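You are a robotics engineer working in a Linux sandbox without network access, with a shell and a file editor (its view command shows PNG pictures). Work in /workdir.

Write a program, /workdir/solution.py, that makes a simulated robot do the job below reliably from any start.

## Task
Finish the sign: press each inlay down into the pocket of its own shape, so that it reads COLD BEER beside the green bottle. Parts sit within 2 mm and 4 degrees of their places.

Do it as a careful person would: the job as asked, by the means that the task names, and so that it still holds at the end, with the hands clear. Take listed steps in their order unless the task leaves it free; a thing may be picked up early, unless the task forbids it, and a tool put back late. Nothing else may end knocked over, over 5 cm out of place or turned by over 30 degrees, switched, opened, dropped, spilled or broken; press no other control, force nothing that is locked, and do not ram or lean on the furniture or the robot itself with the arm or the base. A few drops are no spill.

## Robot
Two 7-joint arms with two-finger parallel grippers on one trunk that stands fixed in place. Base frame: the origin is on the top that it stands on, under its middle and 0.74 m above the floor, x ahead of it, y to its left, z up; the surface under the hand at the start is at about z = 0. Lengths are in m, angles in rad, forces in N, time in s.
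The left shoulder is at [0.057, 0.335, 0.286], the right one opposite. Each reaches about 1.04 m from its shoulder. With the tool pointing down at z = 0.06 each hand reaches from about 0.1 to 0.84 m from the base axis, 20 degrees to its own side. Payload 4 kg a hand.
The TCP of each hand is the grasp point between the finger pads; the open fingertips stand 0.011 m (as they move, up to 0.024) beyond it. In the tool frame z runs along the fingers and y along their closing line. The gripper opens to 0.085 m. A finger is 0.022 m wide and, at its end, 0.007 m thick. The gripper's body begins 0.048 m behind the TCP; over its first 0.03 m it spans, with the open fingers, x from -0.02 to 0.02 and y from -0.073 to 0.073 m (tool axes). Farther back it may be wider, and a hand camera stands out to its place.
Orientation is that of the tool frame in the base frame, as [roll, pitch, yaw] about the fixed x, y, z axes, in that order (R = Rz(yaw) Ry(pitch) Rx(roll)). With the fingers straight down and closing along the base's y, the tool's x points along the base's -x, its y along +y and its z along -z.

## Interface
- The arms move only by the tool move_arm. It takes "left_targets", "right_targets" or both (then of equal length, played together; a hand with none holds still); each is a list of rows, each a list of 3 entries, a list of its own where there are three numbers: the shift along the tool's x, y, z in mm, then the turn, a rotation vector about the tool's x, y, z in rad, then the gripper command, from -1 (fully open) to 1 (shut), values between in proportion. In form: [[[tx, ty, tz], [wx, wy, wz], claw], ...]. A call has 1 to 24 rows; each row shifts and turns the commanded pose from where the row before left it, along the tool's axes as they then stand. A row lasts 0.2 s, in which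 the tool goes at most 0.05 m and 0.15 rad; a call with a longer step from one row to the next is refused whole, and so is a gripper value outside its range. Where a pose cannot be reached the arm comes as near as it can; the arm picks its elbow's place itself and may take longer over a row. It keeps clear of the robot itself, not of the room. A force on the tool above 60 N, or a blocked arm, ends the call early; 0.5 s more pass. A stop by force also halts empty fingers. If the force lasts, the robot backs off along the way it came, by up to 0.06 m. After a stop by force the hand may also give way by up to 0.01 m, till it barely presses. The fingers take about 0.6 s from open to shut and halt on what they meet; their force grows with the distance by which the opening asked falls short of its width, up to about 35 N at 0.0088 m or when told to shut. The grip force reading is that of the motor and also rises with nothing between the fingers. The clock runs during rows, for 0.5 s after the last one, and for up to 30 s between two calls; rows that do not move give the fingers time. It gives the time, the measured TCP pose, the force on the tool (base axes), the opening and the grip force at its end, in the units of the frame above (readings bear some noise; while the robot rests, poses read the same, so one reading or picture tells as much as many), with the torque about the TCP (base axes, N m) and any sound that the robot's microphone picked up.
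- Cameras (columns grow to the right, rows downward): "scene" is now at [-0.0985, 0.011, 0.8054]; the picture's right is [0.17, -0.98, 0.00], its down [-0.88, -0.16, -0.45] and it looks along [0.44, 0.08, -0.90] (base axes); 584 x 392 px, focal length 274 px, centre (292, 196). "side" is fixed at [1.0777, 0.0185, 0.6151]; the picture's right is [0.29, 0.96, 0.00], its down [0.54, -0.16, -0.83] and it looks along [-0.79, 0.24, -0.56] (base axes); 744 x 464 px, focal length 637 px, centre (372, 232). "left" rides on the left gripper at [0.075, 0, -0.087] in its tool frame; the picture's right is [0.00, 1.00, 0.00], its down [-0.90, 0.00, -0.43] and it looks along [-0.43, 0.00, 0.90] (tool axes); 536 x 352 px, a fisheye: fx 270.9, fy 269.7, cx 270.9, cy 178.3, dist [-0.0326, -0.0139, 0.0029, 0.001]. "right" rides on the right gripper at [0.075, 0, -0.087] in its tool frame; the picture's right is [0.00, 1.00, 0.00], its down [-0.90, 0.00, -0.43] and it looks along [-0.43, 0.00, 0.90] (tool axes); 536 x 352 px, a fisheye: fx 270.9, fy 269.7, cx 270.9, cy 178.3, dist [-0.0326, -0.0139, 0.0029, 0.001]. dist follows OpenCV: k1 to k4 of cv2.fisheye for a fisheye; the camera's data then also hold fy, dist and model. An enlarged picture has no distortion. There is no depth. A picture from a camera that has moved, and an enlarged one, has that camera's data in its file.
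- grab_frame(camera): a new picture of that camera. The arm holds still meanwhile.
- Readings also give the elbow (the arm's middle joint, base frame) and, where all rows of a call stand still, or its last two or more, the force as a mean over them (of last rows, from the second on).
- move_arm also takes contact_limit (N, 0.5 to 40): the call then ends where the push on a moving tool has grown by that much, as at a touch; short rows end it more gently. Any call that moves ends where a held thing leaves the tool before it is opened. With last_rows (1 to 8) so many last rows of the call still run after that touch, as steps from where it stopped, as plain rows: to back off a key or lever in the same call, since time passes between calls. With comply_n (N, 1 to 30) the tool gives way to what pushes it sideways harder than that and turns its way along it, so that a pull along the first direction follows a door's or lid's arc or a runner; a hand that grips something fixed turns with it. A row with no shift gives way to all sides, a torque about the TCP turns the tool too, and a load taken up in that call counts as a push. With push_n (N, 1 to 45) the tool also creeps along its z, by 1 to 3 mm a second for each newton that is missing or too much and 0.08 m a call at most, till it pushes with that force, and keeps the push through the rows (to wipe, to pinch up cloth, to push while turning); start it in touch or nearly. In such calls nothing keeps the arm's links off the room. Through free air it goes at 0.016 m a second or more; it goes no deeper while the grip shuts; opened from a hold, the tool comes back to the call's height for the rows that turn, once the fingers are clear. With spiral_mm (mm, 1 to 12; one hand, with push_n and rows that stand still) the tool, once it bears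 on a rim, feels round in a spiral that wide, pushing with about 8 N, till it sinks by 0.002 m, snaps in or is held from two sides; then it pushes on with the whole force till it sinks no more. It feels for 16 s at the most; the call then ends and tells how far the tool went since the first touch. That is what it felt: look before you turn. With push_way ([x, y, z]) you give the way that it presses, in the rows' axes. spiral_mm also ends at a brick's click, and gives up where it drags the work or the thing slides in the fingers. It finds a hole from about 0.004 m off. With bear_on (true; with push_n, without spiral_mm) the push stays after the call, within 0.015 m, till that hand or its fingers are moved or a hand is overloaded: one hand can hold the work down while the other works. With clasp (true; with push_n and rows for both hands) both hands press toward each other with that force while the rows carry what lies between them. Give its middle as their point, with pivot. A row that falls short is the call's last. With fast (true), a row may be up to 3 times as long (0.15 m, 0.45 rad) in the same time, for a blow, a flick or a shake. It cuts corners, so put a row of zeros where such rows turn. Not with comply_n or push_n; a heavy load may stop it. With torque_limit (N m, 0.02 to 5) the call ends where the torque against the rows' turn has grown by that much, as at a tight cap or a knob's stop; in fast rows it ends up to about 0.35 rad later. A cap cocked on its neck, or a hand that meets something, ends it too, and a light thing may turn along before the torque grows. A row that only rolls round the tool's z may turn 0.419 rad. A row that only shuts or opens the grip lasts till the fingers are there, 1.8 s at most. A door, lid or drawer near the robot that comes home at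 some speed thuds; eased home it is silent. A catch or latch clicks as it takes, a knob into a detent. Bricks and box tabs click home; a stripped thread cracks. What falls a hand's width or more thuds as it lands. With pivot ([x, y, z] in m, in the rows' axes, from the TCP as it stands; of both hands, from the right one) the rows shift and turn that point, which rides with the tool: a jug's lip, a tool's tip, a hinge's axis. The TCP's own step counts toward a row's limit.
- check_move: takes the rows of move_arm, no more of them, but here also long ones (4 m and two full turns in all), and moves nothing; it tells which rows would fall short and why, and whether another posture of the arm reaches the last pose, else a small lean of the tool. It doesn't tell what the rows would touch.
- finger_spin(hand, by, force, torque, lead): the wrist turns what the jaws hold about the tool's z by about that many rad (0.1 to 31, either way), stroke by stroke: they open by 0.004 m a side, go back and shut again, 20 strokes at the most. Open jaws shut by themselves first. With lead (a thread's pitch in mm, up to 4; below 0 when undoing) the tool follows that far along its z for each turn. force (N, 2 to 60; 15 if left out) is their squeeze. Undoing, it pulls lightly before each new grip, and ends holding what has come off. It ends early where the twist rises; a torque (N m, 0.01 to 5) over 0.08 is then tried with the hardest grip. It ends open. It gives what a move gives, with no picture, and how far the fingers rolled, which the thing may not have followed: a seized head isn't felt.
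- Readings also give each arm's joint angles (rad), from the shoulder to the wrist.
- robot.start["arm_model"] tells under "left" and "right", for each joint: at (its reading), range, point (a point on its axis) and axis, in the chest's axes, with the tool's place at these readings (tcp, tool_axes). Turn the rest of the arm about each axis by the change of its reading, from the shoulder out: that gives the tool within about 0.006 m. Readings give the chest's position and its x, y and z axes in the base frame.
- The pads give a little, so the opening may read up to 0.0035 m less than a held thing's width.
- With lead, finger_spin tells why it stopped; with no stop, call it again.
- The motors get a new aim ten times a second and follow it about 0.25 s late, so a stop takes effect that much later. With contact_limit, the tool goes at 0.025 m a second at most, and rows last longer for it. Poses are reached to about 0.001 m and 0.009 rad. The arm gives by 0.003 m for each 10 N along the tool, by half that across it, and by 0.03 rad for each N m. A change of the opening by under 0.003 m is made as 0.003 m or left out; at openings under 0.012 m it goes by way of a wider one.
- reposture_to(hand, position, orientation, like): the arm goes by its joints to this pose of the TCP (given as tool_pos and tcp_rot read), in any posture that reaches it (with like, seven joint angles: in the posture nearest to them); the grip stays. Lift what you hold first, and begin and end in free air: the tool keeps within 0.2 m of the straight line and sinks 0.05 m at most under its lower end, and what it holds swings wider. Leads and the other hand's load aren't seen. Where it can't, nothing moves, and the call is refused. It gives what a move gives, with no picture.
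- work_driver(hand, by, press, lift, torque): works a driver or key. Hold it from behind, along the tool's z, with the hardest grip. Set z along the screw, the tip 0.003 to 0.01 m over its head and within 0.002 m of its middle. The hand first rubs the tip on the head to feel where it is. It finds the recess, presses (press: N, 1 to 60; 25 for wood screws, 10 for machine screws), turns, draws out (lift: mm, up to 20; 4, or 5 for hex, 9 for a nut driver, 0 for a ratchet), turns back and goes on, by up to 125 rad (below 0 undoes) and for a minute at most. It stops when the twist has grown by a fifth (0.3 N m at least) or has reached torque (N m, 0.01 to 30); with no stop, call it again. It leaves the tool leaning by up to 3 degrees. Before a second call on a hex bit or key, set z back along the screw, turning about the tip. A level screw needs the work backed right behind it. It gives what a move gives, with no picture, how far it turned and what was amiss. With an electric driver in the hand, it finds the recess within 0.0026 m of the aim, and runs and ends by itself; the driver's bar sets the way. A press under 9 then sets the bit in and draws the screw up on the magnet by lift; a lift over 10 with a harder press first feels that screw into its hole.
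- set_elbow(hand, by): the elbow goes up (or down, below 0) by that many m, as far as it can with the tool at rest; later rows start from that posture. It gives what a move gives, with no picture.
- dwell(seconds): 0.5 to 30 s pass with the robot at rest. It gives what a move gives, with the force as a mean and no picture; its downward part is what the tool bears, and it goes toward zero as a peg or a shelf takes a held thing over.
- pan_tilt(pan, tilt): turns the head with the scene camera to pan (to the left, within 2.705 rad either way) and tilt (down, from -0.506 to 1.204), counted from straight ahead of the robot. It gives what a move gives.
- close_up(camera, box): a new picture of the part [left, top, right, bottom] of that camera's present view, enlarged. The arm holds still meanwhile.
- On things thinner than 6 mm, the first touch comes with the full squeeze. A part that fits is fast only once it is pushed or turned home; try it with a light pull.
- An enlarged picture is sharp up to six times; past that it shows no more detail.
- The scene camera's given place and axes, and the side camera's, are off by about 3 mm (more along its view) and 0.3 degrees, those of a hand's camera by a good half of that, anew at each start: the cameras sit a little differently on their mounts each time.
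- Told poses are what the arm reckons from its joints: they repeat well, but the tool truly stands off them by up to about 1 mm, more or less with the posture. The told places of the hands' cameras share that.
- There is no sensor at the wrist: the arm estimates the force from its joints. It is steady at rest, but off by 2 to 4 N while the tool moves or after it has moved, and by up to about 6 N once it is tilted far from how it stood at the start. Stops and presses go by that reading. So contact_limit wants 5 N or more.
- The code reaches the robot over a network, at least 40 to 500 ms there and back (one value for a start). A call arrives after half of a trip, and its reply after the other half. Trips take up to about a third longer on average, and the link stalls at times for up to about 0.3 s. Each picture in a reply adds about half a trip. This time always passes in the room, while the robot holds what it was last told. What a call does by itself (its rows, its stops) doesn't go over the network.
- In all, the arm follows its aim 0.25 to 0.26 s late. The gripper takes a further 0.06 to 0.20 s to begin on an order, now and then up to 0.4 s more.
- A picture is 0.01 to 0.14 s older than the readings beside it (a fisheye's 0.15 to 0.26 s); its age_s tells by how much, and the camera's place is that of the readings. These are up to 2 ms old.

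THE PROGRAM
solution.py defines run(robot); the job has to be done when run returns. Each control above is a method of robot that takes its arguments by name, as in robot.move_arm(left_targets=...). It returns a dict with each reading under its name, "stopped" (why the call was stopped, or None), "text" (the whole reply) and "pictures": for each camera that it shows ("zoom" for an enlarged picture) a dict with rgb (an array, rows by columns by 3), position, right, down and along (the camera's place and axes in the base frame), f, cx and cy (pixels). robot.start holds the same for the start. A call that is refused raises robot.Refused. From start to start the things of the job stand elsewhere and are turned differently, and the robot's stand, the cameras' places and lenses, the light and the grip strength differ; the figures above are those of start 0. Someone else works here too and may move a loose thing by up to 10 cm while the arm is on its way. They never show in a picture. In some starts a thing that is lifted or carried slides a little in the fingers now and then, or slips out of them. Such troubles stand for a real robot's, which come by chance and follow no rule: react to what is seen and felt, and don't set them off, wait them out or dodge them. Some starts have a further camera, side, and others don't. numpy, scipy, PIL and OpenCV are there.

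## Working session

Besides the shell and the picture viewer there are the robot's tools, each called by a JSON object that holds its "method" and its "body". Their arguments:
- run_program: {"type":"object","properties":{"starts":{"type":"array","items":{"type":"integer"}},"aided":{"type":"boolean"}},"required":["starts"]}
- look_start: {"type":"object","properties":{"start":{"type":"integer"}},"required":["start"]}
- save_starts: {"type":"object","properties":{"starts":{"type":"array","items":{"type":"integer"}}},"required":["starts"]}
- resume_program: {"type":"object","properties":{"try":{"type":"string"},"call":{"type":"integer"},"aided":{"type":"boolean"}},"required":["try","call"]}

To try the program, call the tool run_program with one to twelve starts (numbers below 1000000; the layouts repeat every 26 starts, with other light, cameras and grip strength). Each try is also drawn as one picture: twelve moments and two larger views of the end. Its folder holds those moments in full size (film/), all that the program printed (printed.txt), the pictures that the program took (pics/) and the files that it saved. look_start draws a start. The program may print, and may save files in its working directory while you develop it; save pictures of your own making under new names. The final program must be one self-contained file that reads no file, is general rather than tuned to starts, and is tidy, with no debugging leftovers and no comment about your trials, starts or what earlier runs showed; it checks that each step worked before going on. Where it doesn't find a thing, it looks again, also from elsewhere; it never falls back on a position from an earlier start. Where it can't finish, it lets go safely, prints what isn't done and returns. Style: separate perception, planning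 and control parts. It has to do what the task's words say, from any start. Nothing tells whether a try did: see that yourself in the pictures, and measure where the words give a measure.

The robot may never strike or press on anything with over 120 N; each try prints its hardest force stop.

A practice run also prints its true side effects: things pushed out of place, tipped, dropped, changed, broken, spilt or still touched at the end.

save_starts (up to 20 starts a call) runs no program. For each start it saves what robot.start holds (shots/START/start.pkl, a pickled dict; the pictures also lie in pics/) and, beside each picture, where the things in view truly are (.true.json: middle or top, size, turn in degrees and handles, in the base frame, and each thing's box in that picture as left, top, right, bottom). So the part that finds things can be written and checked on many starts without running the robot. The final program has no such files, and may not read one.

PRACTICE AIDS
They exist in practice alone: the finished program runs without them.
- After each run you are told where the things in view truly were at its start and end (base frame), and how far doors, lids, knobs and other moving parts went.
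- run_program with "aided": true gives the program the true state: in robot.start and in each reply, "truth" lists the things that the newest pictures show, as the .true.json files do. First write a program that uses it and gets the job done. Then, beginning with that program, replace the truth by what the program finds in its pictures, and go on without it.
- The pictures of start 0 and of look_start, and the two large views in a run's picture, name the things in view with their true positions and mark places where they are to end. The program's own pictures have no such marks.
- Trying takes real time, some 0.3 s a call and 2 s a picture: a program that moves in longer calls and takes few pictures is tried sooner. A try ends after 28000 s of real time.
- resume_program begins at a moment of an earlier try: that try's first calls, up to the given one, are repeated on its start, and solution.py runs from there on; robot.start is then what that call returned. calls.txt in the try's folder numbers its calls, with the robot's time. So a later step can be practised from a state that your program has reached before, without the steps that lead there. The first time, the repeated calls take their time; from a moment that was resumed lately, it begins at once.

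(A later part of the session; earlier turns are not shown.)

{"method": "run_program", "body": {"starts": [65,66,67,68,69,70,71,72,73,75,76,77]}}

```text
start 65: the program ran to its end; ended at 340 s after 202 calls; force stops 0; side effects: none; picture: runs/037_start65/film.png
truly, at the start (base frame, m): letter-c inlay middle [0.414, 0.272, 0.009], turned 24.0 degrees; letter-o inlay middle [0.122, -0.033, 0.009], turned 102.0 degrees; letter-l inlay middle [0.488, 0.246, 0.009], turned 31.0 degrees; letter-d inlay middle [0.332, -0.119, 0.009], turned -162.0 degrees; letter-b inlay middle [0.298, 0.338, 0.009], turned 66.0 degrees; letter-e inlay middle [0.408, 0.047, 0.009], turned -89.0 degrees; letter-e inlay middle [0.454, 0.156, 0.009], turned -161.0 degrees; letter-r inlay middle [0.48, -0.109, 0.009], turned 51.0 degrees; bottle-shaped inlay middle [0.155, 0.132, 0.009], turned 16.0 degrees; sign board middle [0.285, 0.13, 0.009], turned 90.0 degrees
truly, at the end (base frame, m): letter-c inlay middle [0.249, 0.027, 0.021], turned 90.0 degrees; letter-o inlay middle [0.249, 0.079, 0.021], turned 90.0 degrees; letter-l inlay middle [0.249, 0.13, 0.021], turned 90.0 degrees; letter-d inlay middle [0.249, 0.182, 0.021], turned 90.0 degrees; letter-b inlay middle [0.321, 0.026, 0.021], turned 90.0 degrees; letter-e inlay middle [0.321, 0.078, 0.021], turned 90.0 degrees; letter-e inlay middle [0.321, 0.131, 0.021], turned 90.0 degrees; letter-r inlay middle [0.321, 0.183, 0.021], turned 90.0 degrees; bottle-shaped inlay middle [0.285, 0.237, 0.021], turned 90.0 degrees; handle hoop middle [0.185, -0.448, 0.041], turned 0.0 degrees
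All inlays are in their pockets.

start 66: the program ran to its end; ended at 370 s after 213 calls; force stops 0; side effects: none; picture: runs/037_start66/film.png
truly, at the start (base frame, m): letter-c inlay middle [0.509, 0.219, 0.009], turned 167.0 degrees; letter-o inlay middle [0.184, -0.113, 0.009], turned -64.0 degrees; letter-l inlay middle [0.501, 0.311, 0.009], turned -42.0 degrees; letter-d inlay middle [0.342, -0.143, 0.009], turned 24.0 degrees; letter-b inlay middle [0.4, 0.331, 0.009], turned 33.0 degrees; letter-e inlay middle [0.457, -0.029, 0.009], turned 61.0 degrees; letter-e inlay middle [0.448, 0.054, 0.009], turned -151.0 degrees; letter-r inlay middle [0.378, -0.067, 0.009], turned 20.0 degrees; bottle-shaped inlay middle [0.249, 0.34, 0.009], turned -131.0 degrees; sign board middle [0.285, 0.13, 0.009], turned 90.0 degrees
truly, at the end (base frame, m): letter-c inlay middle [0.25, 0.025, 0.021], turned 90.0 degrees; letter-o inlay middle [0.25, 0.077, 0.021], turned -90.0 degrees; letter-l inlay middle [0.249, 0.13, 0.021], turned 90.0 degrees; letter-d inlay middle [0.249, 0.182, 0.021], turned 90.0 degrees; letter-b inlay middle [0.321, 0.025, 0.021], turned 90.0 degrees; letter-e inlay middle [0.322, 0.078, 0.021], turned 90.0 degrees; letter-e inlay middle [0.321, 0.13, 0.021], turned 90.0 degrees; letter-r inlay middle [0.321, 0.182, 0.021], turned 90.0 degrees; bottle-shaped inlay middle [0.285, 0.235, 0.021], turned 90.0 degrees; handle hoop middle [0.185, -0.448, 0.041], turned 0.0 degrees
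All inlays are in their pockets.

start 67: the program ran to its end; ended at 434 s after 250 calls; force stops 0; side effects: none; picture: runs/037_start67/film.png
truly, at the start (base frame, m): letter-c inlay middle [0.468, 0.225, 0.009], turned -46.0 degrees; letter-o inlay middle [0.212, -0.116, 0.009], turned 3.0 degrees; letter-l inlay middle [0.467, 0.345, 0.009], turned -2.0 degrees; letter-d inlay middle [0.429, -0.127, 0.009], turned -72.0 degrees; letter-b inlay middle [0.368, 0.345, 0.009], turned -159.0 degrees; letter-e inlay middle [0.43, 0.008, 0.009], turned 24.0 degrees; letter-e inlay middle [0.446, 0.079, 0.009], turned 89.0 degrees; letter-r inlay middle [0.31, -0.199, 0.009], turned 123.0 degrees; bottle-shaped inlay middle [0.164, 0.163, 0.009], turned -177.0 degrees; sign board middle [0.285, 0.13, 0.009], turned 90.0 degrees
truly, at the end (base frame, m): letter-c inlay middle [0.248, 0.026, 0.021], turned 90.0 degrees; letter-o inlay middle [0.249, 0.078, 0.021], turned -90.0 degrees; letter-l inlay middle [0.249, 0.131, 0.021], turned 90.0 degrees; letter-d inlay middle [0.249, 0.182, 0.021], turned 90.0 degrees; letter-b inlay middle [0.32, 0.026, 0.021], turned 90.0 degrees; letter-e inlay middle [0.321, 0.13, 0.021], turned 90.0 degrees; letter-e inlay middle [0.321, 0.078, 0.021], turned 90.0 degrees; letter-r inlay middle [0.321, 0.182, 0.021], turned 90.0 degrees; bottle-shaped inlay middle [0.285, 0.236, 0.021], turned 90.0 degrees; handle hoop middle [0.185, -0.448, 0.041], turned 0.0 degrees
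the left arm did not arrive (stopped in row 3 (left hand): the held thing left the tool; the commanded pose is now the measured one)
the left arm did not arrive (stopped in row 6 (left hand): the held thing left the tool; the commanded pose is now the measured one)
the right arm did not arrive (stopped in row 14 (right hand): the held thing left the tool; the commanded pose is now the measured one)
All inlays are in their pockets.

start 68: the program ran to its end; ended at 570 s after 252 calls; force stops 0; side effects: none; picture: runs/037_start68/film.png
truly, at the start (base frame, m): letter-c inlay middle [0.467, 0.312, 0.009], turned 96.0 degrees; letter-o inlay middle [0.154, -0.103, 0.009], turned -54.0 degrees; letter-l inlay middle [0.479, 0.213, 0.009], turned -168.0 degrees; letter-d inlay middle [0.452, -0.127, 0.009], turned -146.0 degrees; letter-b inlay middle [0.381, 0.349, 0.009], turned 161.0 degrees; letter-e inlay middle [0.422, -0.039, 0.009], turned -164.0 degrees; letter-e inlay middle [0.431, 0.033, 0.009], turned 60.0 degrees; letter-r inlay middle [0.366, -0.135, 0.009], turned -125.0 degrees; bottle-shaped inlay middle [0.205, 0.342, 0.009], turned -55.0 degrees; sign board middle [0.285, 0.13, 0.009], turned 90.0 degrees
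truly, at the end (base frame, m): letter-c inlay middle [0.248, 0.025, 0.021], turned 90.0 degrees; letter-o inlay middle [0.249, 0.077, 0.021], turned -90.0 degrees; letter-l inlay middle [0.249, 0.13, 0.021], turned 90.0 degrees; letter-d inlay middle [0.248, 0.182, 0.021], turned 90.0 degrees; letter-b inlay middle [0.32, 0.025, 0.021], turned 90.0 degrees; letter-e inlay middle [0.321, 0.129, 0.021], turned 90.0 degrees; letter-e inlay middle [0.321, 0.077, 0.021], turned 90.0 degrees; letter-r inlay middle [0.32, 0.182, 0.021], turned 90.0 degrees; bottle-shaped inlay middle [0.285, 0.235, 0.021], turned 90.0 degrees; handle hoop middle [0.185, -0.448, 0.041], turned 0.0 degrees
the left arm did not arrive (stopped in row 3 (left hand): the held thing left the tool; the commanded pose is now the measured one)
the right arm did not arrive (stopped in row 1 (right hand): the held thing left the tool; the commanded pose is now the measured one)
the right arm did not arrive (it fell short)
All inlays are in their pockets.

start 69: the program ran to its end; ended at 398 s after 213 calls; force stops 0; side effects: none; picture: runs/037_start69/film.png
truly, at the start (base frame, m): letter-c inlay middle [0.488, 0.153, 0.009], turned 93.0 degrees; letter-o inlay middle [0.383, -0.106, 0.009], turned 93.0 degrees; letter-l inlay middle [0.432, 0.277, 0.009], turned 57.0 degrees; letter-d inlay middle [0.384, -0.204, 0.009], turned 34.0 degrees; letter-b inlay middle [0.308, 0.332, 0.009], turned -177.0 degrees; letter-e inlay middle [0.45, 0.053, 0.009], turned 119.0 degrees; letter-e inlay middle [0.413, 0.192, 0.009], turned 117.0 degrees; letter-r inlay middle [0.448, -0.039, 0.009], turned -42.0 degrees; bottle-shaped inlay middle [0.113, 0.224, 0.009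], turned 85.0 degrees; sign board middle [0.285, 0.13, 0.009], turned 90.0 degrees
truly, at the end (base frame, m): letter-c inlay middle [0.249, 0.027, 0.021], turned 90.0 degrees; letter-o inlay middle [0.249, 0.078, 0.021], turned 90.0 degrees; letter-l inlay middle [0.249, 0.13, 0.021], turned 90.0 degrees; letter-d inlay middle [0.249, 0.182, 0.021], turned 90.0 degrees; letter-b inlay middle [0.321, 0.027, 0.021], turned 90.0 degrees; letter-e inlay middle [0.32, 0.079, 0.021], turned 90.0 degrees; letter-e inlay middle [0.321, 0.13, 0.021], turned 90.0 degrees; letter-r inlay middle [0.321, 0.183, 0.021], turned 90.0 degrees; bottle-shaped inlay middle [0.285, 0.237, 0.021], turned 90.0 degrees; handle hoop middle [0.185, -0.448, 0.041], turned 0.0 degrees
the L is not in the fingers
All inlays are in their pockets.

start 70: the program ran to its end; ended at 419 s after 228 calls; force stops 0; side effects: none; picture: runs/037_start70/film.png
truly, at the start (base frame, m): letter-c inlay middle [0.484, 0.288, 0.009], turned -30.0 degrees; letter-o inlay middle [0.289, -0.15, 0.009], turned -42.0 degrees; letter-l inlay middle [0.401, 0.362, 0.009], turned -67.0 degrees; letter-d inlay middle [0.501, -0.11, 0.009], turned 5.0 degrees; letter-b inlay middle [0.288, 0.357, 0.009], turned -169.0 degrees; letter-e inlay middle [0.411, 0.075, 0.009], turned -166.0 degrees; letter-e inlay middle [0.465, 0.205, 0.009], turned 149.0 degrees; letter-r inlay middle [0.428, -0.025, 0.009], turned 150.0 degrees; bottle-shaped inlay middle [0.152, 0.189, 0.009], turned 165.0 degrees; sign board middle [0.285, 0.13, 0.009], turned 90.0 degrees
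truly, at the end (base frame, m): letter-c inlay middle [0.248, 0.026, 0.021], turned 90.0 degrees; letter-o inlay middle [0.249, 0.077, 0.021], turned -90.0 degrees; letter-l inlay middle [0.248, 0.129, 0.021], turned 90.0 degrees; letter-d inlay middle [0.249, 0.181, 0.021], turned 90.0 degrees; letter-b inlay middle [0.321, 0.025, 0.021], turned 90.0 degrees; letter-e inlay middle [0.321, 0.077, 0.021], turned 90.0 degrees; letter-e inlay middle [0.321, 0.13, 0.021], turned 90.0 degrees; letter-r inlay middle [0.321, 0.181, 0.021], turned 90.0 degrees; bottle-shaped inlay middle [0.285, 0.236, 0.021], turned 90.0 degrees; handle hoop middle [0.185, -0.448, 0.041], turned 0.0 degrees
the right arm did not arrive (stopped in row 3 (right hand): the held thing left the tool; the commanded pose is now the measured one)
All inlays are in their pockets.

start 71: the program ran to its end; ended at 374 s after 212 calls; force stops 0; side effects: none; picture: runs/037_start71/film.png
truly, at the start (base frame, m): letter-c inlay middle [0.447, 0.209, 0.009], turned -9.0 degrees; letter-o inlay middle [0.237, -0.077, 0.009], turned 130.0 degrees; letter-l inlay middle [0.438, 0.31, 0.009], turned 144.0 degrees; letter-d inlay middle [0.402, -0.139, 0.009], turned 9.0 degrees; letter-b inlay middle [0.287, 0.344, 0.009], turned 157.0 degrees; letter-e inlay middle [0.409, 0.06, 0.009], turned -178.0 degrees; letter-e inlay middle [0.437, 0.134, 0.009], turned 116.0 degrees; letter-r inlay middle [0.42, -0.031, 0.009], turned 53.0 degrees; bottle-shaped inlay middle [0.13, 0.216, 0.009], turned -150.0 degrees; sign board middle [0.285, 0.13, 0.009], turned 90.0 degrees
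truly, at the end (base frame, m): letter-c inlay middle [0.249, 0.026, 0.021], turned 90.0 degrees; letter-o inlay middle [0.249, 0.077, 0.021], turned 90.0 degrees; letter-l inlay middle [0.249, 0.129, 0.021], turned 90.0 degrees; letter-d inlay middle [0.249, 0.182, 0.021], turned 90.0 degrees; letter-b inlay middle [0.32, 0.026, 0.021], turned 90.0 degrees; letter-e inlay middle [0.321, 0.078, 0.021], turned 90.0 degrees; letter-e inlay middle [0.32, 0.13, 0.021], turned 90.0 degrees; letter-r inlay middle [0.32, 0.181, 0.021], turned 90.0 degrees; bottle-shaped inlay middle [0.284, 0.236, 0.021], turned 90.0 degrees; handle hoop middle [0.185, -0.448, 0.041], turned 0.0 degrees
the right arm did not arrive (stopped in row 3 (right hand): the held thing left the tool; the commanded pose is now the measured one)
All inlays are in their pockets.

start 72: the program ran to its end; ended at 346 s after 206 calls; force stops 0; side effects: none; picture: runs/037_start72/film.png
truly, at the start (base frame, m): letter-c inlay middle [0.412, 0.218, 0.009], turned 13.0 degrees; letter-o inlay middle [0.216, -0.082, 0.009], turned 160.0 degrees; letter-l inlay middle [0.495, 0.268, 0.009], turned -65.0 degrees; letter-d inlay middle [0.416, 0.022, 0.009], turned -151.0 degrees; letter-b inlay middle [0.351, 0.33, 0.009], turned 93.0 degrees; letter-e inlay middle [0.416, 0.117, 0.009], turned 138.0 degrees; letter-e inlay middle [0.497, 0.141, 0.009], turned 46.0 degrees; letter-r inlay middle [0.365, -0.071, 0.009], turned 54.0 degrees; bottle-shaped inlay middle [0.234, 0.327, 0.009], turned 92.0 degrees; sign board middle [0.285, 0.13, 0.009], turned 90.0 degrees
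truly, at the end (base frame, m): letter-c inlay middle [0.25, 0.026, 0.021], turned 90.0 degrees; letter-o inlay middle [0.25, 0.077, 0.021], turned 91.0 degrees; letter-l inlay middle [0.25, 0.129, 0.021], turned 90.0 degrees; letter-d inlay middle [0.25, 0.182, 0.021], turned 90.0 degrees; letter-b inlay middle [0.322, 0.025, 0.021], turned 90.0 degrees; letter-e inlay middle [0.322, 0.077, 0.021], turned 90.0 degrees; letter-e inlay middle [0.322, 0.13, 0.021], turned 90.0 degrees; letter-r inlay middle [0.322, 0.182, 0.021], turned 90.0 degrees; bottle-shaped inlay middle [0.285, 0.236, 0.021], turned 90.0 degrees; handle hoop middle [0.185, -0.448, 0.041], turned 0.0 degrees
All inlays are in their pockets.

start 73: the program ran to its end; ended at 439 s after 229 calls; force stops 0; side effects: none; picture: runs/037_start73/film.png
truly, at the start (base frame, m): letter-c inlay middle [0.516, 0.154, 0.009], turned 61.0 degrees; letter-o inlay middle [0.215, -0.196, 0.009], turned -171.0 degrees; letter-l inlay middle [0.506, 0.289, 0.009], turned 0.0 degrees; letter-d inlay middle [0.416, 0.067, 0.009], turned -97.0 degrees; letter-b inlay middle [0.413, 0.219, 0.009], turned 142.0 degrees; letter-e inlay middle [0.475, 0.002, 0.009], turned 10.0 degrees; letter-e inlay middle [0.439, 0.129, 0.009], turned 103.0 degrees; letter-r inlay middle [0.269, -0.1, 0.009], turned 178.0 degrees; bottle-shaped inlay middle [0.279, 0.329, 0.009], turned -85.0 degrees; sign board middle [0.285, 0.13, 0.009], turned 90.0 degrees
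truly, at the end (base frame, m): letter-c inlay middle [0.25, 0.026, 0.021], turned 90.0 degrees; letter-o inlay middle [0.249, 0.078, 0.021], turned -90.0 degrees; letter-l inlay middle [0.25, 0.13, 0.021], turned 90.0 degrees; letter-d inlay middle [0.249, 0.182, 0.021], turned 90.0 degrees; letter-b inlay middle [0.322, 0.026, 0.021], turned 90.0 degrees; letter-e inlay middle [0.322, 0.13, 0.021], turned 90.0 degrees; letter-e inlay middle [0.322, 0.078, 0.021], turned 90.0 degrees; letter-r inlay middle [0.321, 0.182, 0.021], turned 90.0 degrees; bottle-shaped inlay middle [0.285, 0.236, 0.021], turned 90.0 degrees; handle hoop middle [0.185, -0.448, 0.041], turned 0.0 degrees
the left arm did not arrive (stopped in row 6 (left hand): the held thing left the tool; the commanded pose is now the measured one)
the right arm did not arrive (stopped in row 5 (right hand): the held thing left the tool; the commanded pose is now the measured one)
All inlays are in their pockets.

start 75: the program ran to its end; ended at 420 s after 237 calls; force stops 0; side effects: none; picture: runs/037_start75/film.png
truly, at the start (base frame, m): letter-c inlay middle [0.5, 0.21, 0.009], turned 103.0 degrees; letter-o inlay middle [0.16, -0.166, 0.009], turned -92.0 degrees; letter-l inlay middle [0.46, 0.3, 0.009], turned -49.0 degrees; letter-d inlay middle [0.402, -0.171, 0.009], turned -66.0 degrees; letter-b inlay middle [0.353, 0.323, 0.009], turned -152.0 degrees; letter-e inlay middle [0.44, 0.04, 0.009], turned 52.0 degrees; letter-e inlay middle [0.431, 0.139, 0.009], turned -179.0 degrees; letter-r inlay middle [0.154, -0.027, 0.009], turned -180.0 degrees; bottle-shaped inlay middle [0.214, 0.318, 0.009], turned 91.0 degrees; sign board middle [0.285,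 0.13, 0.009], turned 90.0 degrees
truly, at the end (base frame, m): letter-c inlay middle [0.249, 0.026, 0.021], turned 90.0 degrees; letter-o inlay middle [0.25, 0.078, 0.021], turned -90.0 degrees; letter-l inlay middle [0.25, 0.13, 0.021], turned 90.0 degrees; letter-d inlay middle [0.249, 0.182, 0.021], turned 90.0 degrees; letter-b inlay middle [0.321, 0.026, 0.021], turned 90.0 degrees; letter-e inlay middle [0.321, 0.078, 0.021], turned 91.0 degrees; letter-e inlay middle [0.321, 0.13, 0.021], turned 90.0 degrees; letter-r inlay middle [0.322, 0.182, 0.021], turned 90.0 degrees; bottle-shaped inlay middle [0.285, 0.236, 0.021], turned 90.0 degrees; handle hoop middle [0.185, -0.448, 0.041], turned 0.0 degrees
the left arm did not arrive (stopped in row 15 (left hand): the held thing left the tool; the commanded pose is now the measured one)
the left arm did not arrive (stopped in row 3 (left hand): the held thing left the tool; the commanded pose is now the measured one)
the L is not in the fingers
All inlays are in their pockets.

start 76: the program ran to its end; ended at 396 s after 210 calls; force stops 0; side effects: none; picture: runs/037_start76/film.png
truly, at the start (base frame, m): letter-c inlay middle [0.488, 0.22, 0.009], turned -78.0 degrees; letter-o inlay middle [0.217, -0.164, 0.009], turned -127.0 degrees; letter-l inlay middle [0.41, 0.346, 0.009], turned -2.0 degrees; letter-d inlay middle [0.455, -0.169, 0.009], turned 43.0 degrees; letter-b inlay middle [0.347, 0.335, 0.009], turned -158.0 degrees; letter-e inlay middle [0.412, 0.022, 0.009], turned -125.0 degrees; letter-e inlay middle [0.479, 0.116, 0.009], turned 108.0 degrees; letter-r inlay middle [0.427, -0.079, 0.009], turned 45.0 degrees; bottle-shaped inlay middle [0.219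, 0.316, 0.009], turned -91.0 degrees; sign board middle [0.285, 0.13, 0.009], turned 90.0 degrees
truly, at the end (base frame, m): letter-c inlay middle [0.249, 0.026, 0.021], turned 90.0 degrees; letter-o inlay middle [0.249, 0.078, 0.021], turned -90.0 degrees; letter-l inlay middle [0.249, 0.129, 0.021], turned 90.0 degrees; letter-d inlay middle [0.249, 0.182, 0.021], turned 90.0 degrees; letter-b inlay middle [0.321, 0.026, 0.021], turned 90.0 degrees; letter-e inlay middle [0.321, 0.129, 0.021], turned 90.0 degrees; letter-e inlay middle [0.321, 0.078, 0.021], turned 90.0 degrees; letter-r inlay middle [0.321, 0.182, 0.021], turned 90.0 degrees; bottle-shaped inlay middle [0.285, 0.235, 0.021], turned 90.0 degrees; handle hoop middle [0.185, -0.448, 0.041], turned 0.0 degrees
All inlays are in their pockets.

start 77: the program ran to its end; ended at 379 s after 223 calls; force stops 0; side effects: none; picture: runs/037_start77/film.png
truly, at the start (base frame, m): letter-c inlay middle [0.462, 0.19, 0.009], turned 74.0 degrees; letter-o inlay middle [0.106, 0.12, 0.009], turned 18.0 degrees; letter-l inlay middle [0.422, 0.366, 0.009], turned 146.0 degrees; letter-d inlay middle [0.453, -0.106, 0.009], turned 51.0 degrees; letter-b inlay middle [0.445, 0.267, 0.009], turned -8.0 degrees; letter-e inlay middle [0.475, 0.045, 0.009], turned 116.0 degrees; letter-e inlay middle [0.45, 0.119, 0.009], turned 170.0 degrees; letter-r inlay middle [0.331, -0.087, 0.009], turned -75.0 degrees; bottle-shaped inlay middle [0.262, 0.307, 0.009], turned -93.0 degrees; sign board middle [0.285, 0.13, 0.009], turned 90.0 degrees
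truly, at the end (base frame, m): letter-c inlay middle [0.25, 0.026, 0.021], turned 90.0 degrees; letter-o inlay middle [0.249, 0.078, 0.021], turned 90.0 degrees; letter-l inlay middle [0.249, 0.13, 0.021], turned 90.0 degrees; letter-d inlay middle [0.25, 0.182, 0.021], turned 90.0 degrees; letter-b inlay middle [0.322, 0.026, 0.021], turned 90.0 degrees; letter-e inlay middle [0.322, 0.13, 0.021], turned 90.0 degrees; letter-e inlay middle [0.322, 0.078, 0.021], turned 90.0 degrees; letter-r inlay middle [0.321, 0.182, 0.021], turned 90.0 degrees; bottle-shaped inlay middle [0.286, 0.236, 0.021], turned 90.0 degrees; handle hoop middle [0.185, -0.448, 0.041], turned 0.0 degrees
the E is not in the fingers
All inlays are in their pockets.
```

View /workdir/runs/037_start68/film.png

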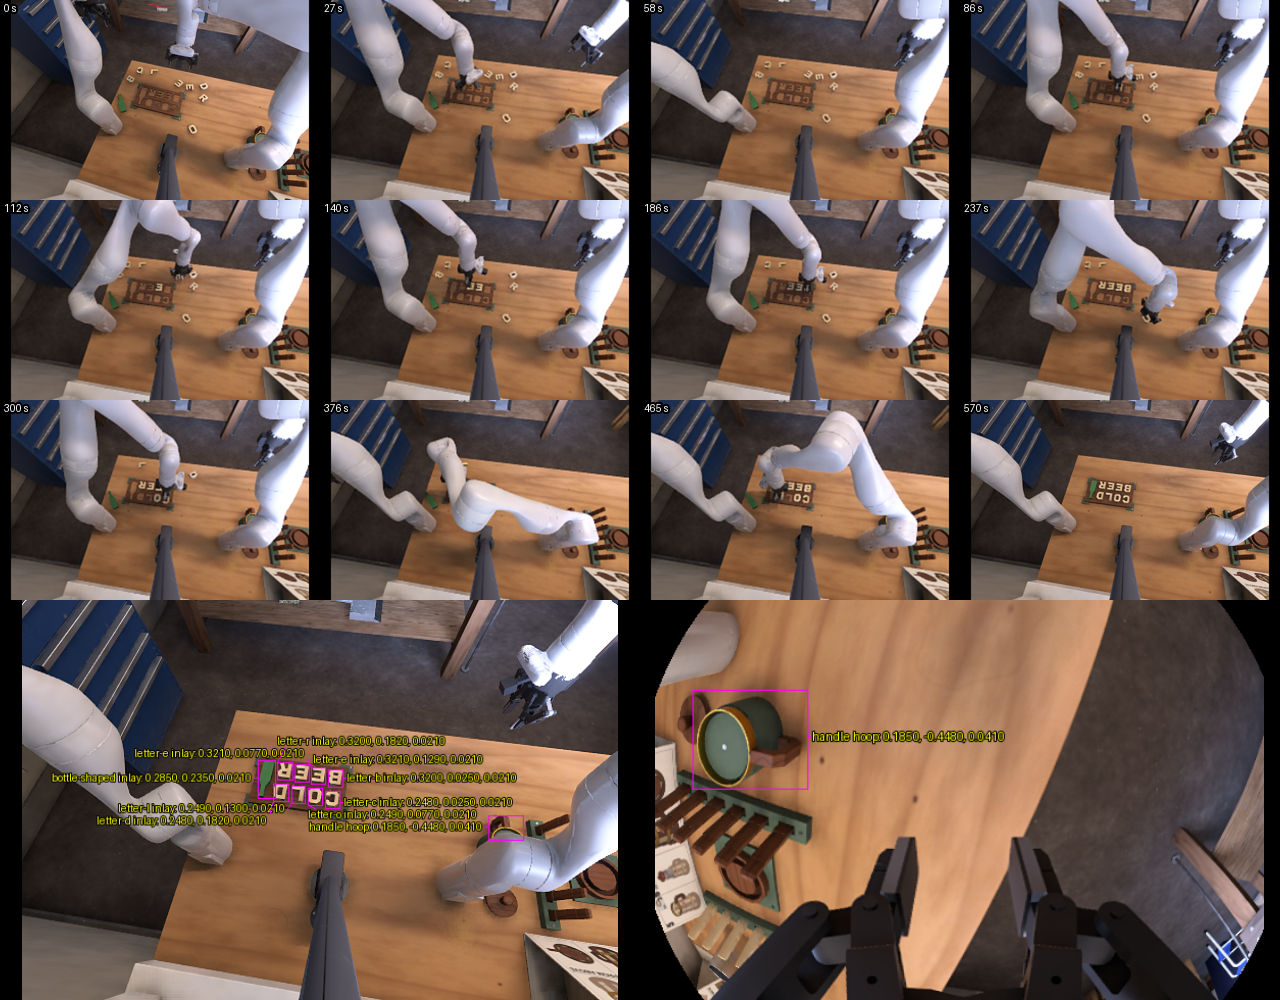

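```bash
cd /workdir; grep -c . runs/037_start68/calls.txt; grep -v "move_arm\|close_up\|check_move" runs/037_*/calls.txt | grep -v "pan_tilt\|grab_frame"
```

```text
252
```

```bash
cd /workdir && cmp solution.py dev/main.py && cmp solution.py dev/final_v2.py && echo same && wc -l solution.py && sed -n 1,420p solution.py
```

```text
same
1291 solution.py
"""Finishes the COLD BEER sign: finds each inlay, carries it over and presses it into its pocket.

Poses are 4 x 4 matrices in the base frame, lengths are in m and angles in rad. The frame of an
inlay, of a pocket and of the board lies in the middle of its top face, with y up the lettering.
"""
from collections import namedtuple
from itertools import product

import cv2
import numpy as np
from numpy.linalg import inv, norm
from scipy import fft
from scipy.ndimage import map_coordinates
from scipy.optimize import least_squares
from scipy.spatial.transform import Rotation

MM = 0.001


class Setback(Exception):
    """A step did not have the result that it should have."""


# ======================================== Geometry ========================================

def frame(position=(0, 0, 0), turn=(0, 0, 0)):
    pose = np.eye(4)
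    pose[:3, :3] = Rotation.from_rotvec(turn).as_matrix()
    pose[:3, 3] = position
    return pose


def flat(x=0.0, y=0.0, z=0.0, yaw=0.0):
    cos, sin = np.cos(yaw), np.sin(yaw)
    return np.array([[cos, -sin, 0, x], [sin, cos, 0, y], [0, 0, 1, z], [0, 0, 0, 1]])


def raised(pose, height):
    return flat(z=height) @ pose


def apply(pose, points):
    return np.asarray(points) @ pose[:3, :3].T + pose[:3, 3]


def twist(pose):
    return np.r_[pose[:3, 3], Rotation.from_matrix(pose[:3, :3]).as_rotvec()]


def near(pose, other, distance, angle):
    offset = twist(inv(pose) @ other)
    return norm(offset[:3]) < distance and norm(offset[3:]) < angle


def same_place(pose, other):
    """Whether two poses are so close, seen from above, that they must be of one inlay."""
    return norm(pose[:2, 3] - other[:2, 3]) < 20 * MM


def yaw_of(pose):
    return np.arctan2(pose[1, 0] - pose[0, 1], pose[0, 0] + pose[1, 1])


def tilt_of(pose):
    return np.arccos(min(pose[2, 2], 1.0))


def level(pose):
    return flat(*pose[:3, 3], yaw_of(pose))


def leans(*angles):
    """No turn, and then a lean by each angle toward eight sides."""
    ways = np.arange(8) * np.pi / 4
    return [np.eye(4)] + [frame(turn=(angle * np.cos(way), angle * np.sin(way), 0)) for angle in angles for way in ways]


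def with_z(points, z):
    return np.c_[points, np.broadcast_to(z, len(points))]


def square(centre, half):
    """Nine points that span a level square, or a rectangle if half is a pair."""
    return centre + with_z(np.array(list(product((-1, 0, 1), repeat=2))) * half, 0)


def sample_rings(rings):
    """Points 1 mm apart on closed polygons, without the corners, and their outward normals."""
    points, normals = [], []
    for ring in rings:
        for a, b in zip(ring, np.roll(ring, -1, axis=0)):
            length = norm(b - a)
            along = (b - a) / length
            count = max(0, int(length / MM - 1.4))
            points += [(a + b) / 2 + (i - (count - 1) / 2) * MM * along for i in range(count)]
            normals += [(along[1], -along[0])] * count
    return np.array(points), np.array(normals)


# ======================================== The parts ========================================

THICKNESS = 18 * MM
SEATED_TOP = 12 * MM
POCKET_FLOOR = 5 * MM
LEAD_IN = 0.5 * MM

# Outer ring first, then the holes; in mm from the lower left corner.
OUTLINES = {
    "C": [[(9, 0), (29, 0), (38, 9), (38, 17), (27, 17), (27, 14), (24, 11), (14, 11), (11, 14), (11, 34),
           (14, 37), (24, 37), (27, 34), (27, 31), (38, 31), (38, 39), (29, 48), (9, 48), (0, 39), (0, 9)]],
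    "O": [[(9, 0), (29, 0), (38, 9), (38, 39), (29, 48), (9, 48), (0, 39), (0, 9)],
          [(14, 11), (11, 14), (11, 34), (14, 37), (24, 37), (27, 34), (27, 14), (24, 11)]],
    "L": [[(0, 0), (38, 0), (38, 12), (12, 12), (12, 48), (0, 48)]],
    "D": [[(0, 0), (27, 0), (38, 11), (38, 37), (27, 48), (0, 48)],
          [(11, 11), (11, 37), (23, 37), (27, 33), (27, 15), (23, 11)]],
    "B": [[(0, 0), (31, 0), (38, 7), (38, 18), (32, 24), (38, 30), (38, 41), (31, 48), (0, 48)],
          [(11, 10), (11, 19), (26, 19), (26, 10)], [(11, 29), (11, 38), (26, 38), (26, 29)]],
    "E": [[(0, 0), (38, 0), (38, 10.5), (11, 10.5), (11, 19), (31, 19), (31, 29), (11, 29), (11, 37.5),
           (38, 37.5), (38, 48), (0, 48)]],
    "R": [[(0, 0), (11, 0), (11, 18), (18, 18), (26, 0), (38, 0), (29.5, 20.5), (38, 30), (38, 41), (31, 48),
           (0, 48)], [(11, 28), (11, 38), (26, 38), (26, 28)]],
    "bottle": [[(3, 0), (31, 0), (34, 3), (34, 66), (24, 86), (23, 110), (24.5, 113), (24.5, 120),
                (9.5, 120), (9.5, 113), (11, 110), (10, 86), (0, 66), (0, 3)]],
}
BEVELLED = ("C", "O", "L", "D", "E")

# Where flat sides face each other, best first: middle (x, y), closing axis and width, in mm.
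HOLDS = {
    "C": [(19, 24, "y", 48), (19, 24, "x", 38)],
    "O": [(19, 24, "y", 48), (19, 24, "x", 38)],
    "L": [(8, 24, "y", 48), (19, 8, "x", 38), (6, 28, "x", 12)],
    "D": [(16, 24, "y", 48), (19, 24, "x", 38)],
    "B": [(17, 24, "y", 48), (19, 24, "x", 38)],
    "E": [(19, 24, "y", 48), (19, 8, "x", 38), (19, 40, "x", 38)],
    "R": [(19, 24, "y", 48), (19, 33, "x", 38)],
    "bottle": [(17, 52, "x", 34), (17, 22, "x", 34), (17, 99, "x", 12.5)],
}


class Shape:
    """A flat part: an outline, THICKNESS deep."""
    CELL = 0.25 * MM

    def __init__(self, name, outline):
        self.name = name
        self.half = np.max(outline[0], axis=0) * MM / 2
        rings = [np.array(ring) * MM - self.half for ring in outline]
        self.points, self.normals = sample_rings(rings)
        self.rim_points, self.rim_normals = sample_rings(rings[:1])
        self.bevel = 0.5 * MM if name in BEVELLED else 0.0
        self.green = name == "bottle"
        self.tint = np.float32([-1, 1, 0] if self.green else [0, 0.4, 0.6])
        self.origin = -self.half - 30 * MM
        mask = np.zeros(np.int32(-2 * self.origin[::-1] / self.CELL) + 1, np.uint8)
        cv2.fillPoly(mask, [np.int32(np.round((ring - self.origin) / self.CELL * 16)) for ring in rings], 1, shift=4)
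        outside, inside = (cv2.distanceTransform(part, cv2.DIST_L2, 5) for part in (1 - mask, mask))
        self.field = (outside - inside) * self.CELL
        self.face = with_z(np.argwhere(self.field[::8, ::8].T < -1.5 * MM) * 8 * self.CELL + self.origin, 0)

    def distance(self, points):
        """Signed distance from the outline, seen from above."""
        cell = (points[..., :2] - self.origin) / self.CELL
        return map_coordinates(self.field, [cell[..., 1], cell[..., 0]], order=1, mode="nearest")

    def box(self, margin=0.0):
        return np.vstack([square([0, 0, z], self.half + margin) for z in (0, -THICKNESS)])

    def hides(self, eye, points, margin):
        share = (np.linspace(-THICKNESS, 0, 7)[:, None] - points[:, 2]) / (eye[2] - points[:, 2])
        on_ray = points + share[..., None] * (eye - points)
        return ((self.distance(on_ray) < margin) & (share > 0)).any(axis=0)

    def facing(self, eye):
        """How much of its side shows at each point of the outline, for each m of thickness."""
        return np.sum((eye[:2] - self.points) * self.normals, axis=1) / eye[2]

    def round_bevel(self, angle):
        """The outline, and its depth under the face, where the bevel has turned that far from the side."""
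        return self.points - self.normals * self.bevel * (1 - np.cos(angle))[:, None], self.bevel * (1 - np.sin(angle))

    def edges(self, eye):
        """The outline of the top face, except where it can't be told from the foot of its side."""
        facing = self.facing(eye)
        points, depth = self.round_bevel(np.arctan(np.where(facing > 0, 1.0, -facing)))
        distinct = abs(facing - 0.06) > 0.06
        return with_z(points, -depth)[distinct], with_z(self.normals, 0)[distinct]

    def edges_and_foot(self, eye):
        facing = self.facing(eye)
        points, depth = self.round_bevel(np.arctan(facing))
        foot = with_z(points, depth + 0.6 * self.bevel + 0.3 * MM - THICKNESS)
        shown = (facing > 0.2) & ~self.hides(eye, foot, -0.3 * MM)
        top, normals = self.edges(eye)
        return np.vstack([top, foot[shown]]), np.vstack([normals, with_z(self.normals, 0)[shown]])

    def pocket_edges(self, eye):
        """Where the light floor of this shape's pocket ends: at a wall's foot, or behind the near rim."""
        facing = np.sum((self.rim_points - eye[:2]) * self.rim_normals, axis=1) / eye[2]
        foot = facing > -0.095
        points = self.rim_points + self.rim_normals * np.where(foot, -0.07 * MM, LEAD_IN)[:, None]
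        return with_z(points, np.where(foot, -POCKET_FLOOR, -0.2 * MM)), with_z(self.rim_normals, 0)


Part = namedtuple("Part", "shape pose")

SHAPES = {name: Shape(name, outline) for name, outline in OUTLINES.items()}
BOARD = Shape("board", [[(0, 0), (284, 0), (284, 158), (0, 158)]])
BRACKET = Shape("bracket", [[(0, 0), (46, 0), (46, 46), (0, 46)]])
BRACKETS = [Part(BRACKET, flat(x * MM, y * MM, -10 * MM)) for x, y in product((-134, 134), (-71, 71))]
POCKETS = [Part(SHAPES[name], flat(x * MM, y * MM)) for name, x, y in [
    ("C", -104, 36), ("O", -52, 36), ("L", 0, 36), ("D", 52, 36),
    ("B", -104, -36), ("E", -52, -36), ("E", 0, -36), ("R", 52, -36), ("bottle", 106, 0)]]
POCKET_TINT = np.float32([0, 1, 0])


class World:
    """What is known of the board and the inlays.

    A pocket is pressed once an inlay was put into it, and filled while that inlay is seen to be there.
    A patch is something of an inlay's colour whose shape was not made out.
    """

    def __init__(self):
        self.board = None
        self.loose, self.patches = [], []
        self.pressed, self.filled = set(), set()

    def pocket(self, index):
        return self.board @ POCKETS[index].pose

    def seat(self, index):
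        return raised(self.pocket(index), SEATED_TOP)

    def open_pockets(self):
        return [index for index in range(len(POCKETS)) if index not in self.filled]

    def seated(self):
        return [Part(POCKETS[index].shape, self.seat(index)) for index in self.filled]

    def brackets(self):
        return [Part(shape, self.board @ pose) for shape, pose in BRACKETS]

    def fixed(self):
        return [Part(BOARD, self.board)] + self.brackets() + self.seated()

    def ground(self, points, margin):
        """The height of the highest fixed part within the margin of the points, seen from above."""
        return max([pose[2, 3] for shape, pose in self.fixed()
                    if shape.distance(apply(inv(pose), points)).min() < margin], default=0.0)

    def lack(self, shape):
        """How many more open pockets than known loose inlays there are of a shape."""
        wanted = sum(POCKETS[index].shape is shape for index in self.open_pockets())
        return wanted - sum(inlay.shape is shape for inlay in self.loose)

    def missing(self):
        return [shape for shape in SHAPES.values() if self.lack(shape) > 0]

    def crowded(self, inlay):
        """Whether a loose inlay may lie on the board or on another one."""
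        outline = apply(inlay.pose, with_z(inlay.shape.rim_points, 0))
        others = [part for part in self.loose + self.fixed() if part is not inlay]
        return any(shape.distance(apply(inv(pose), outline)).min() < 3 * MM for shape, pose in others)

    def buried(self, index):
        """Whether a loose inlay lies on the one in that pocket and may hide it."""
        seat = self.seat(index)[:3, 3]
        return any(pose[2, 3] > seat[2] and norm(pose[:2, 3] - seat[:2]) < norm(shape.half) + 25 * MM
                   for shape, pose in self.loose)

    def forget(self, place):
        self.loose = [inlay for inlay in self.loose if not same_place(inlay.pose, place)]

    def note(self, inlay):
        self.forget(inlay.pose)
        self.loose.append(inlay)


# ======================================== The hand ========================================

FINGERS_DOWN = np.diag([-1.0, 1.0, -1.0, 1.0])
WRIST = flat(z=-0.3095)
CAMERA_MOUNT = frame((0.075, 0, -0.087), (0, -0.4451, 0)) @ flat(yaw=np.pi / 2)
FULL_GAP = 85 * MM
PAD_HALF_WIDTH = 11 * MM
FINGER_THICKNESS = 7.5 * MM


def fingertip(gap):
    """How far the fingertips stand beyond the TCP; they swing on links as they shut."""
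    link, pivot = 57.15 * MM, 5 * MM
    return 11 * MM + np.sqrt(link ** 2 - (gap / 2 - pivot) ** 2) - np.sqrt(link ** 2 - (FULL_GAP / 2 - pivot) ** 2)


# ======================================== Perception ========================================

Fit = namedtuple("Fit", "pose support")
FLAT_SPREAD = [5 * MM, 5 * MM, 2 * MM, 0.01, 0.01, 0.1]
LOOSE_SPREAD = [5 * MM, 5 * MM, 10 * MM, 0.1, 0.1, 0.1]

# A hand looks at the table in square tiles: half the side of one, and of the picture that it takes of it.
TILE_HALF, TILE_VIEW = 85 * MM, 115 * MM


def camera_pose(data):
    pose = frame(data["position"])
    pose[:3, :3] = Rotation.from_matrix(np.c_[data["right"], data["down"], data["along"]]).as_matrix()
    return pose


class View:
    """What a camera at a pose can see; a hand's camera has the fingers in its way."""

    def __init__(self, lens, pose, tool=None, gap=0.0):
        self.lens, self.pose, self.tool, self.gap = lens, pose, tool, gap
        self.eye = pose[:3, 3]
        self.size = np.array(lens["rgb"].shape[1::-1])

    def pixels(self, points):
        lens = self.lens
        x, y, z = np.moveaxis(apply(inv(self.pose), points), -1, 0)
        if lens.get("model") == "fisheye":
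            radius = np.maximum(np.hypot(x, y), 1e-9)
            angle = np.arctan2(radius, z)
            scale = angle * np.polyval(np.r_[lens["dist"][::-1], 1], angle ** 2) / radius
        else:
            scale = 1 / np.maximum(z, 1e-3)
        column, row = lens["cx"] + lens["f"] * x * scale, lens["cy"] + lens.get("fy", lens["f"]) * y * scale
        return np.stack([column, row], axis=-1) - 0.5

    def inside(self, pixels, margin):
        return ((pixels > margin) & (pixels < self.size - 1 - margin)).all(axis=-1)

    def box_round(self, points):
        pixels = self.pixels(points)
        low = np.clip(np.floor(pixels.min(axis=0)), 0, self.size - 20)
        high = np.clip(np.ceil(pixels.max(axis=0)), low + 20, self.size)
        return [int(value) for value in (*low, *high)]

    def sees(self, points, blockers=(), margin=0.0):
        seen = self.inside(self.pixels(points), 4)
        for shape, pose in blockers:
            seen &= ~shape.hides(apply(inv(pose), self.eye), apply(inv(pose), points), 1.5 * MM + margin)
        return seen if self.tool is None else seen & ~self.behind_hand(points)

    def behind_hand(self, points):
        eye, points = apply(inv(self.tool), self.eye), apply(inv(self.tool), points)
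        x, y, z = np.moveaxis(points + np.linspace(0, 0.8, 33)[:, None, None] * (eye - points), -1, 0)
        outward, back = abs(y) - self.gap / 2, fingertip(self.gap) - z
        thickness = 9 * MM + 0.8 * np.maximum(back - 10 * MM, 0)
        finger = (abs(x) < 12.5 * MM) & (back > -MM) & (outward > -MM) & (outward < thickness)
        body = (abs(x) < 22 * MM) & (abs(y) < 75 * MM) & np.where(outward > -2 * MM, back > 45 * MM, z < -56 * MM)
        return (finger | body).any(axis=0)

    def at_height(self, pose, z):
        """The pose moved along the line of sight to that height."""
        ray = pose[:3, 3] - self.eye
        return flat(*(ray * (z - pose[2, 3]) / ray[2])) @ pose


class Picture(View):
    """A view with its pixels; the correction is the error of the camera's told pose."""

    def __init__(self, data, correction, tool=None, gap=0.0):
        self.told = camera_pose(data)
        self.rgb = cv2.GaussianBlur(np.float32(data["rgb"]), (0, 0), 0.7)
        super().__init__(data, self.told @ correction, tool, gap)

    def colours(self, points):
        pixels = np.float32(self.pixels(points))[None]
        return cv2.remap(self.rgb, pixels, None, cv2.INTER_LINEAR, borderMode=cv2.BORDER_REPLICATE)[0] + 1

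    def slopes(self, tint, places):
        """Which way the picture brightens at a grid of places, as complex numbers of size up to 1."""
        pixels = np.float32(self.pixels(places))
        spacing = np.median(norm(np.diff(pixels, axis=1), axis=-1))
        image = cv2.GaussianBlur(self.rgb @ tint, (0, 0), spacing / 2)
        dy, dx = np.gradient(cv2.remap(image, pixels, None, cv2.INTER_LINEAR, borderMode=cv2.BORDER_REPLICATE))
        return np.complex64((dx + 1j * dy) / np.sqrt(dx ** 2 + dy ** 2 + 16) * self.inside(pixels, 1))

    def steps(self, tint, points, normals, reach):
        """For each edge point, the strongest bright-to-dark step within reach pixels across the edge."""
        start = self.pixels(points)
        along = self.pixels(points + np.cross([0, 0, 1], normals) * 1e-4) - start
        along /= norm(along, axis=1)[:, None]
        across = along[:, ::-1] * [1, -1]
        across *= np.sign(np.sum((self.pixels(points + normals * 1e-4) - start) * across, axis=1))[:, None]
        offsets = np.arange(-reach - 1, reach + 1.01, 0.5)
        at = start[:, None, None] + offsets[:, None, None] * across[:, None, None]
        at = at + np.arange(-2, 3)[:, None] * along[:, None, None]
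        profile = map_coordinates(self.rgb @ tint, [at[..., 1], at[..., 0]], order=1, mode="nearest").mean(axis=2)
        fall = profile[:, :-2] - profile[:, 2:]
        best = np.clip(fall.argmax(axis=1), 1, fall.shape[1] - 2)
        before, peak, after = (fall[np.arange(len(points)), best + i] for i in (-1, 0, 1))
        fine = np.clip((before - after) / np.minimum(before - 2 * peak + after, -1e-9), -2, 2) / 4
        clear = (peak > 1.5) & (peak >= before) & (peak >= after)
        return start + (offsets[best + 1] + fine)[:, None] * across, across, clear


def fit_edges(picture, edges, tint, guess, spread, reach, blockers=()):
    """Moves a model from the guess till its edges lie on those in the picture.

    spread is how far each of the six coordinates is expected to be off, reach how far an edge may be.
    The support is the share of the visible model edges that the picture bears out.
    """
    pose, prior = guess, np.diag(1 / np.array(spread, float) ** 2)
    nudges = [frame(nudge[:3], nudge[3:]) for nudge in np.eye(6) * 1e-6]
    for reach in np.geomspace(reach, 0.3 * MM, 5):
        local, normals = edges(apply(inv(pose), picture.eye))
        seen = picture.sees(apply(pose, local), blockers, reach)
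        if seen.sum() < 25:
            return Fit(pose, 0.0)
        local, normals = local[seen], normals[seen] @ pose[:3, :3].T
        pixel = np.median(apply(inv(picture.pose) @ pose, local)[:, 2]) / picture.lens["f"]
        found, across, clear = picture.steps(tint, apply(pose, local), normals, max(2, np.ceil(reach / pixel)))

        def misses(trial):
            return np.sum((picture.pixels(apply(trial, local)) - found) * across, axis=1) * pixel

        for tolerance in (0.6 * reach, 0.3 * reach, 0.2 * reach):
```

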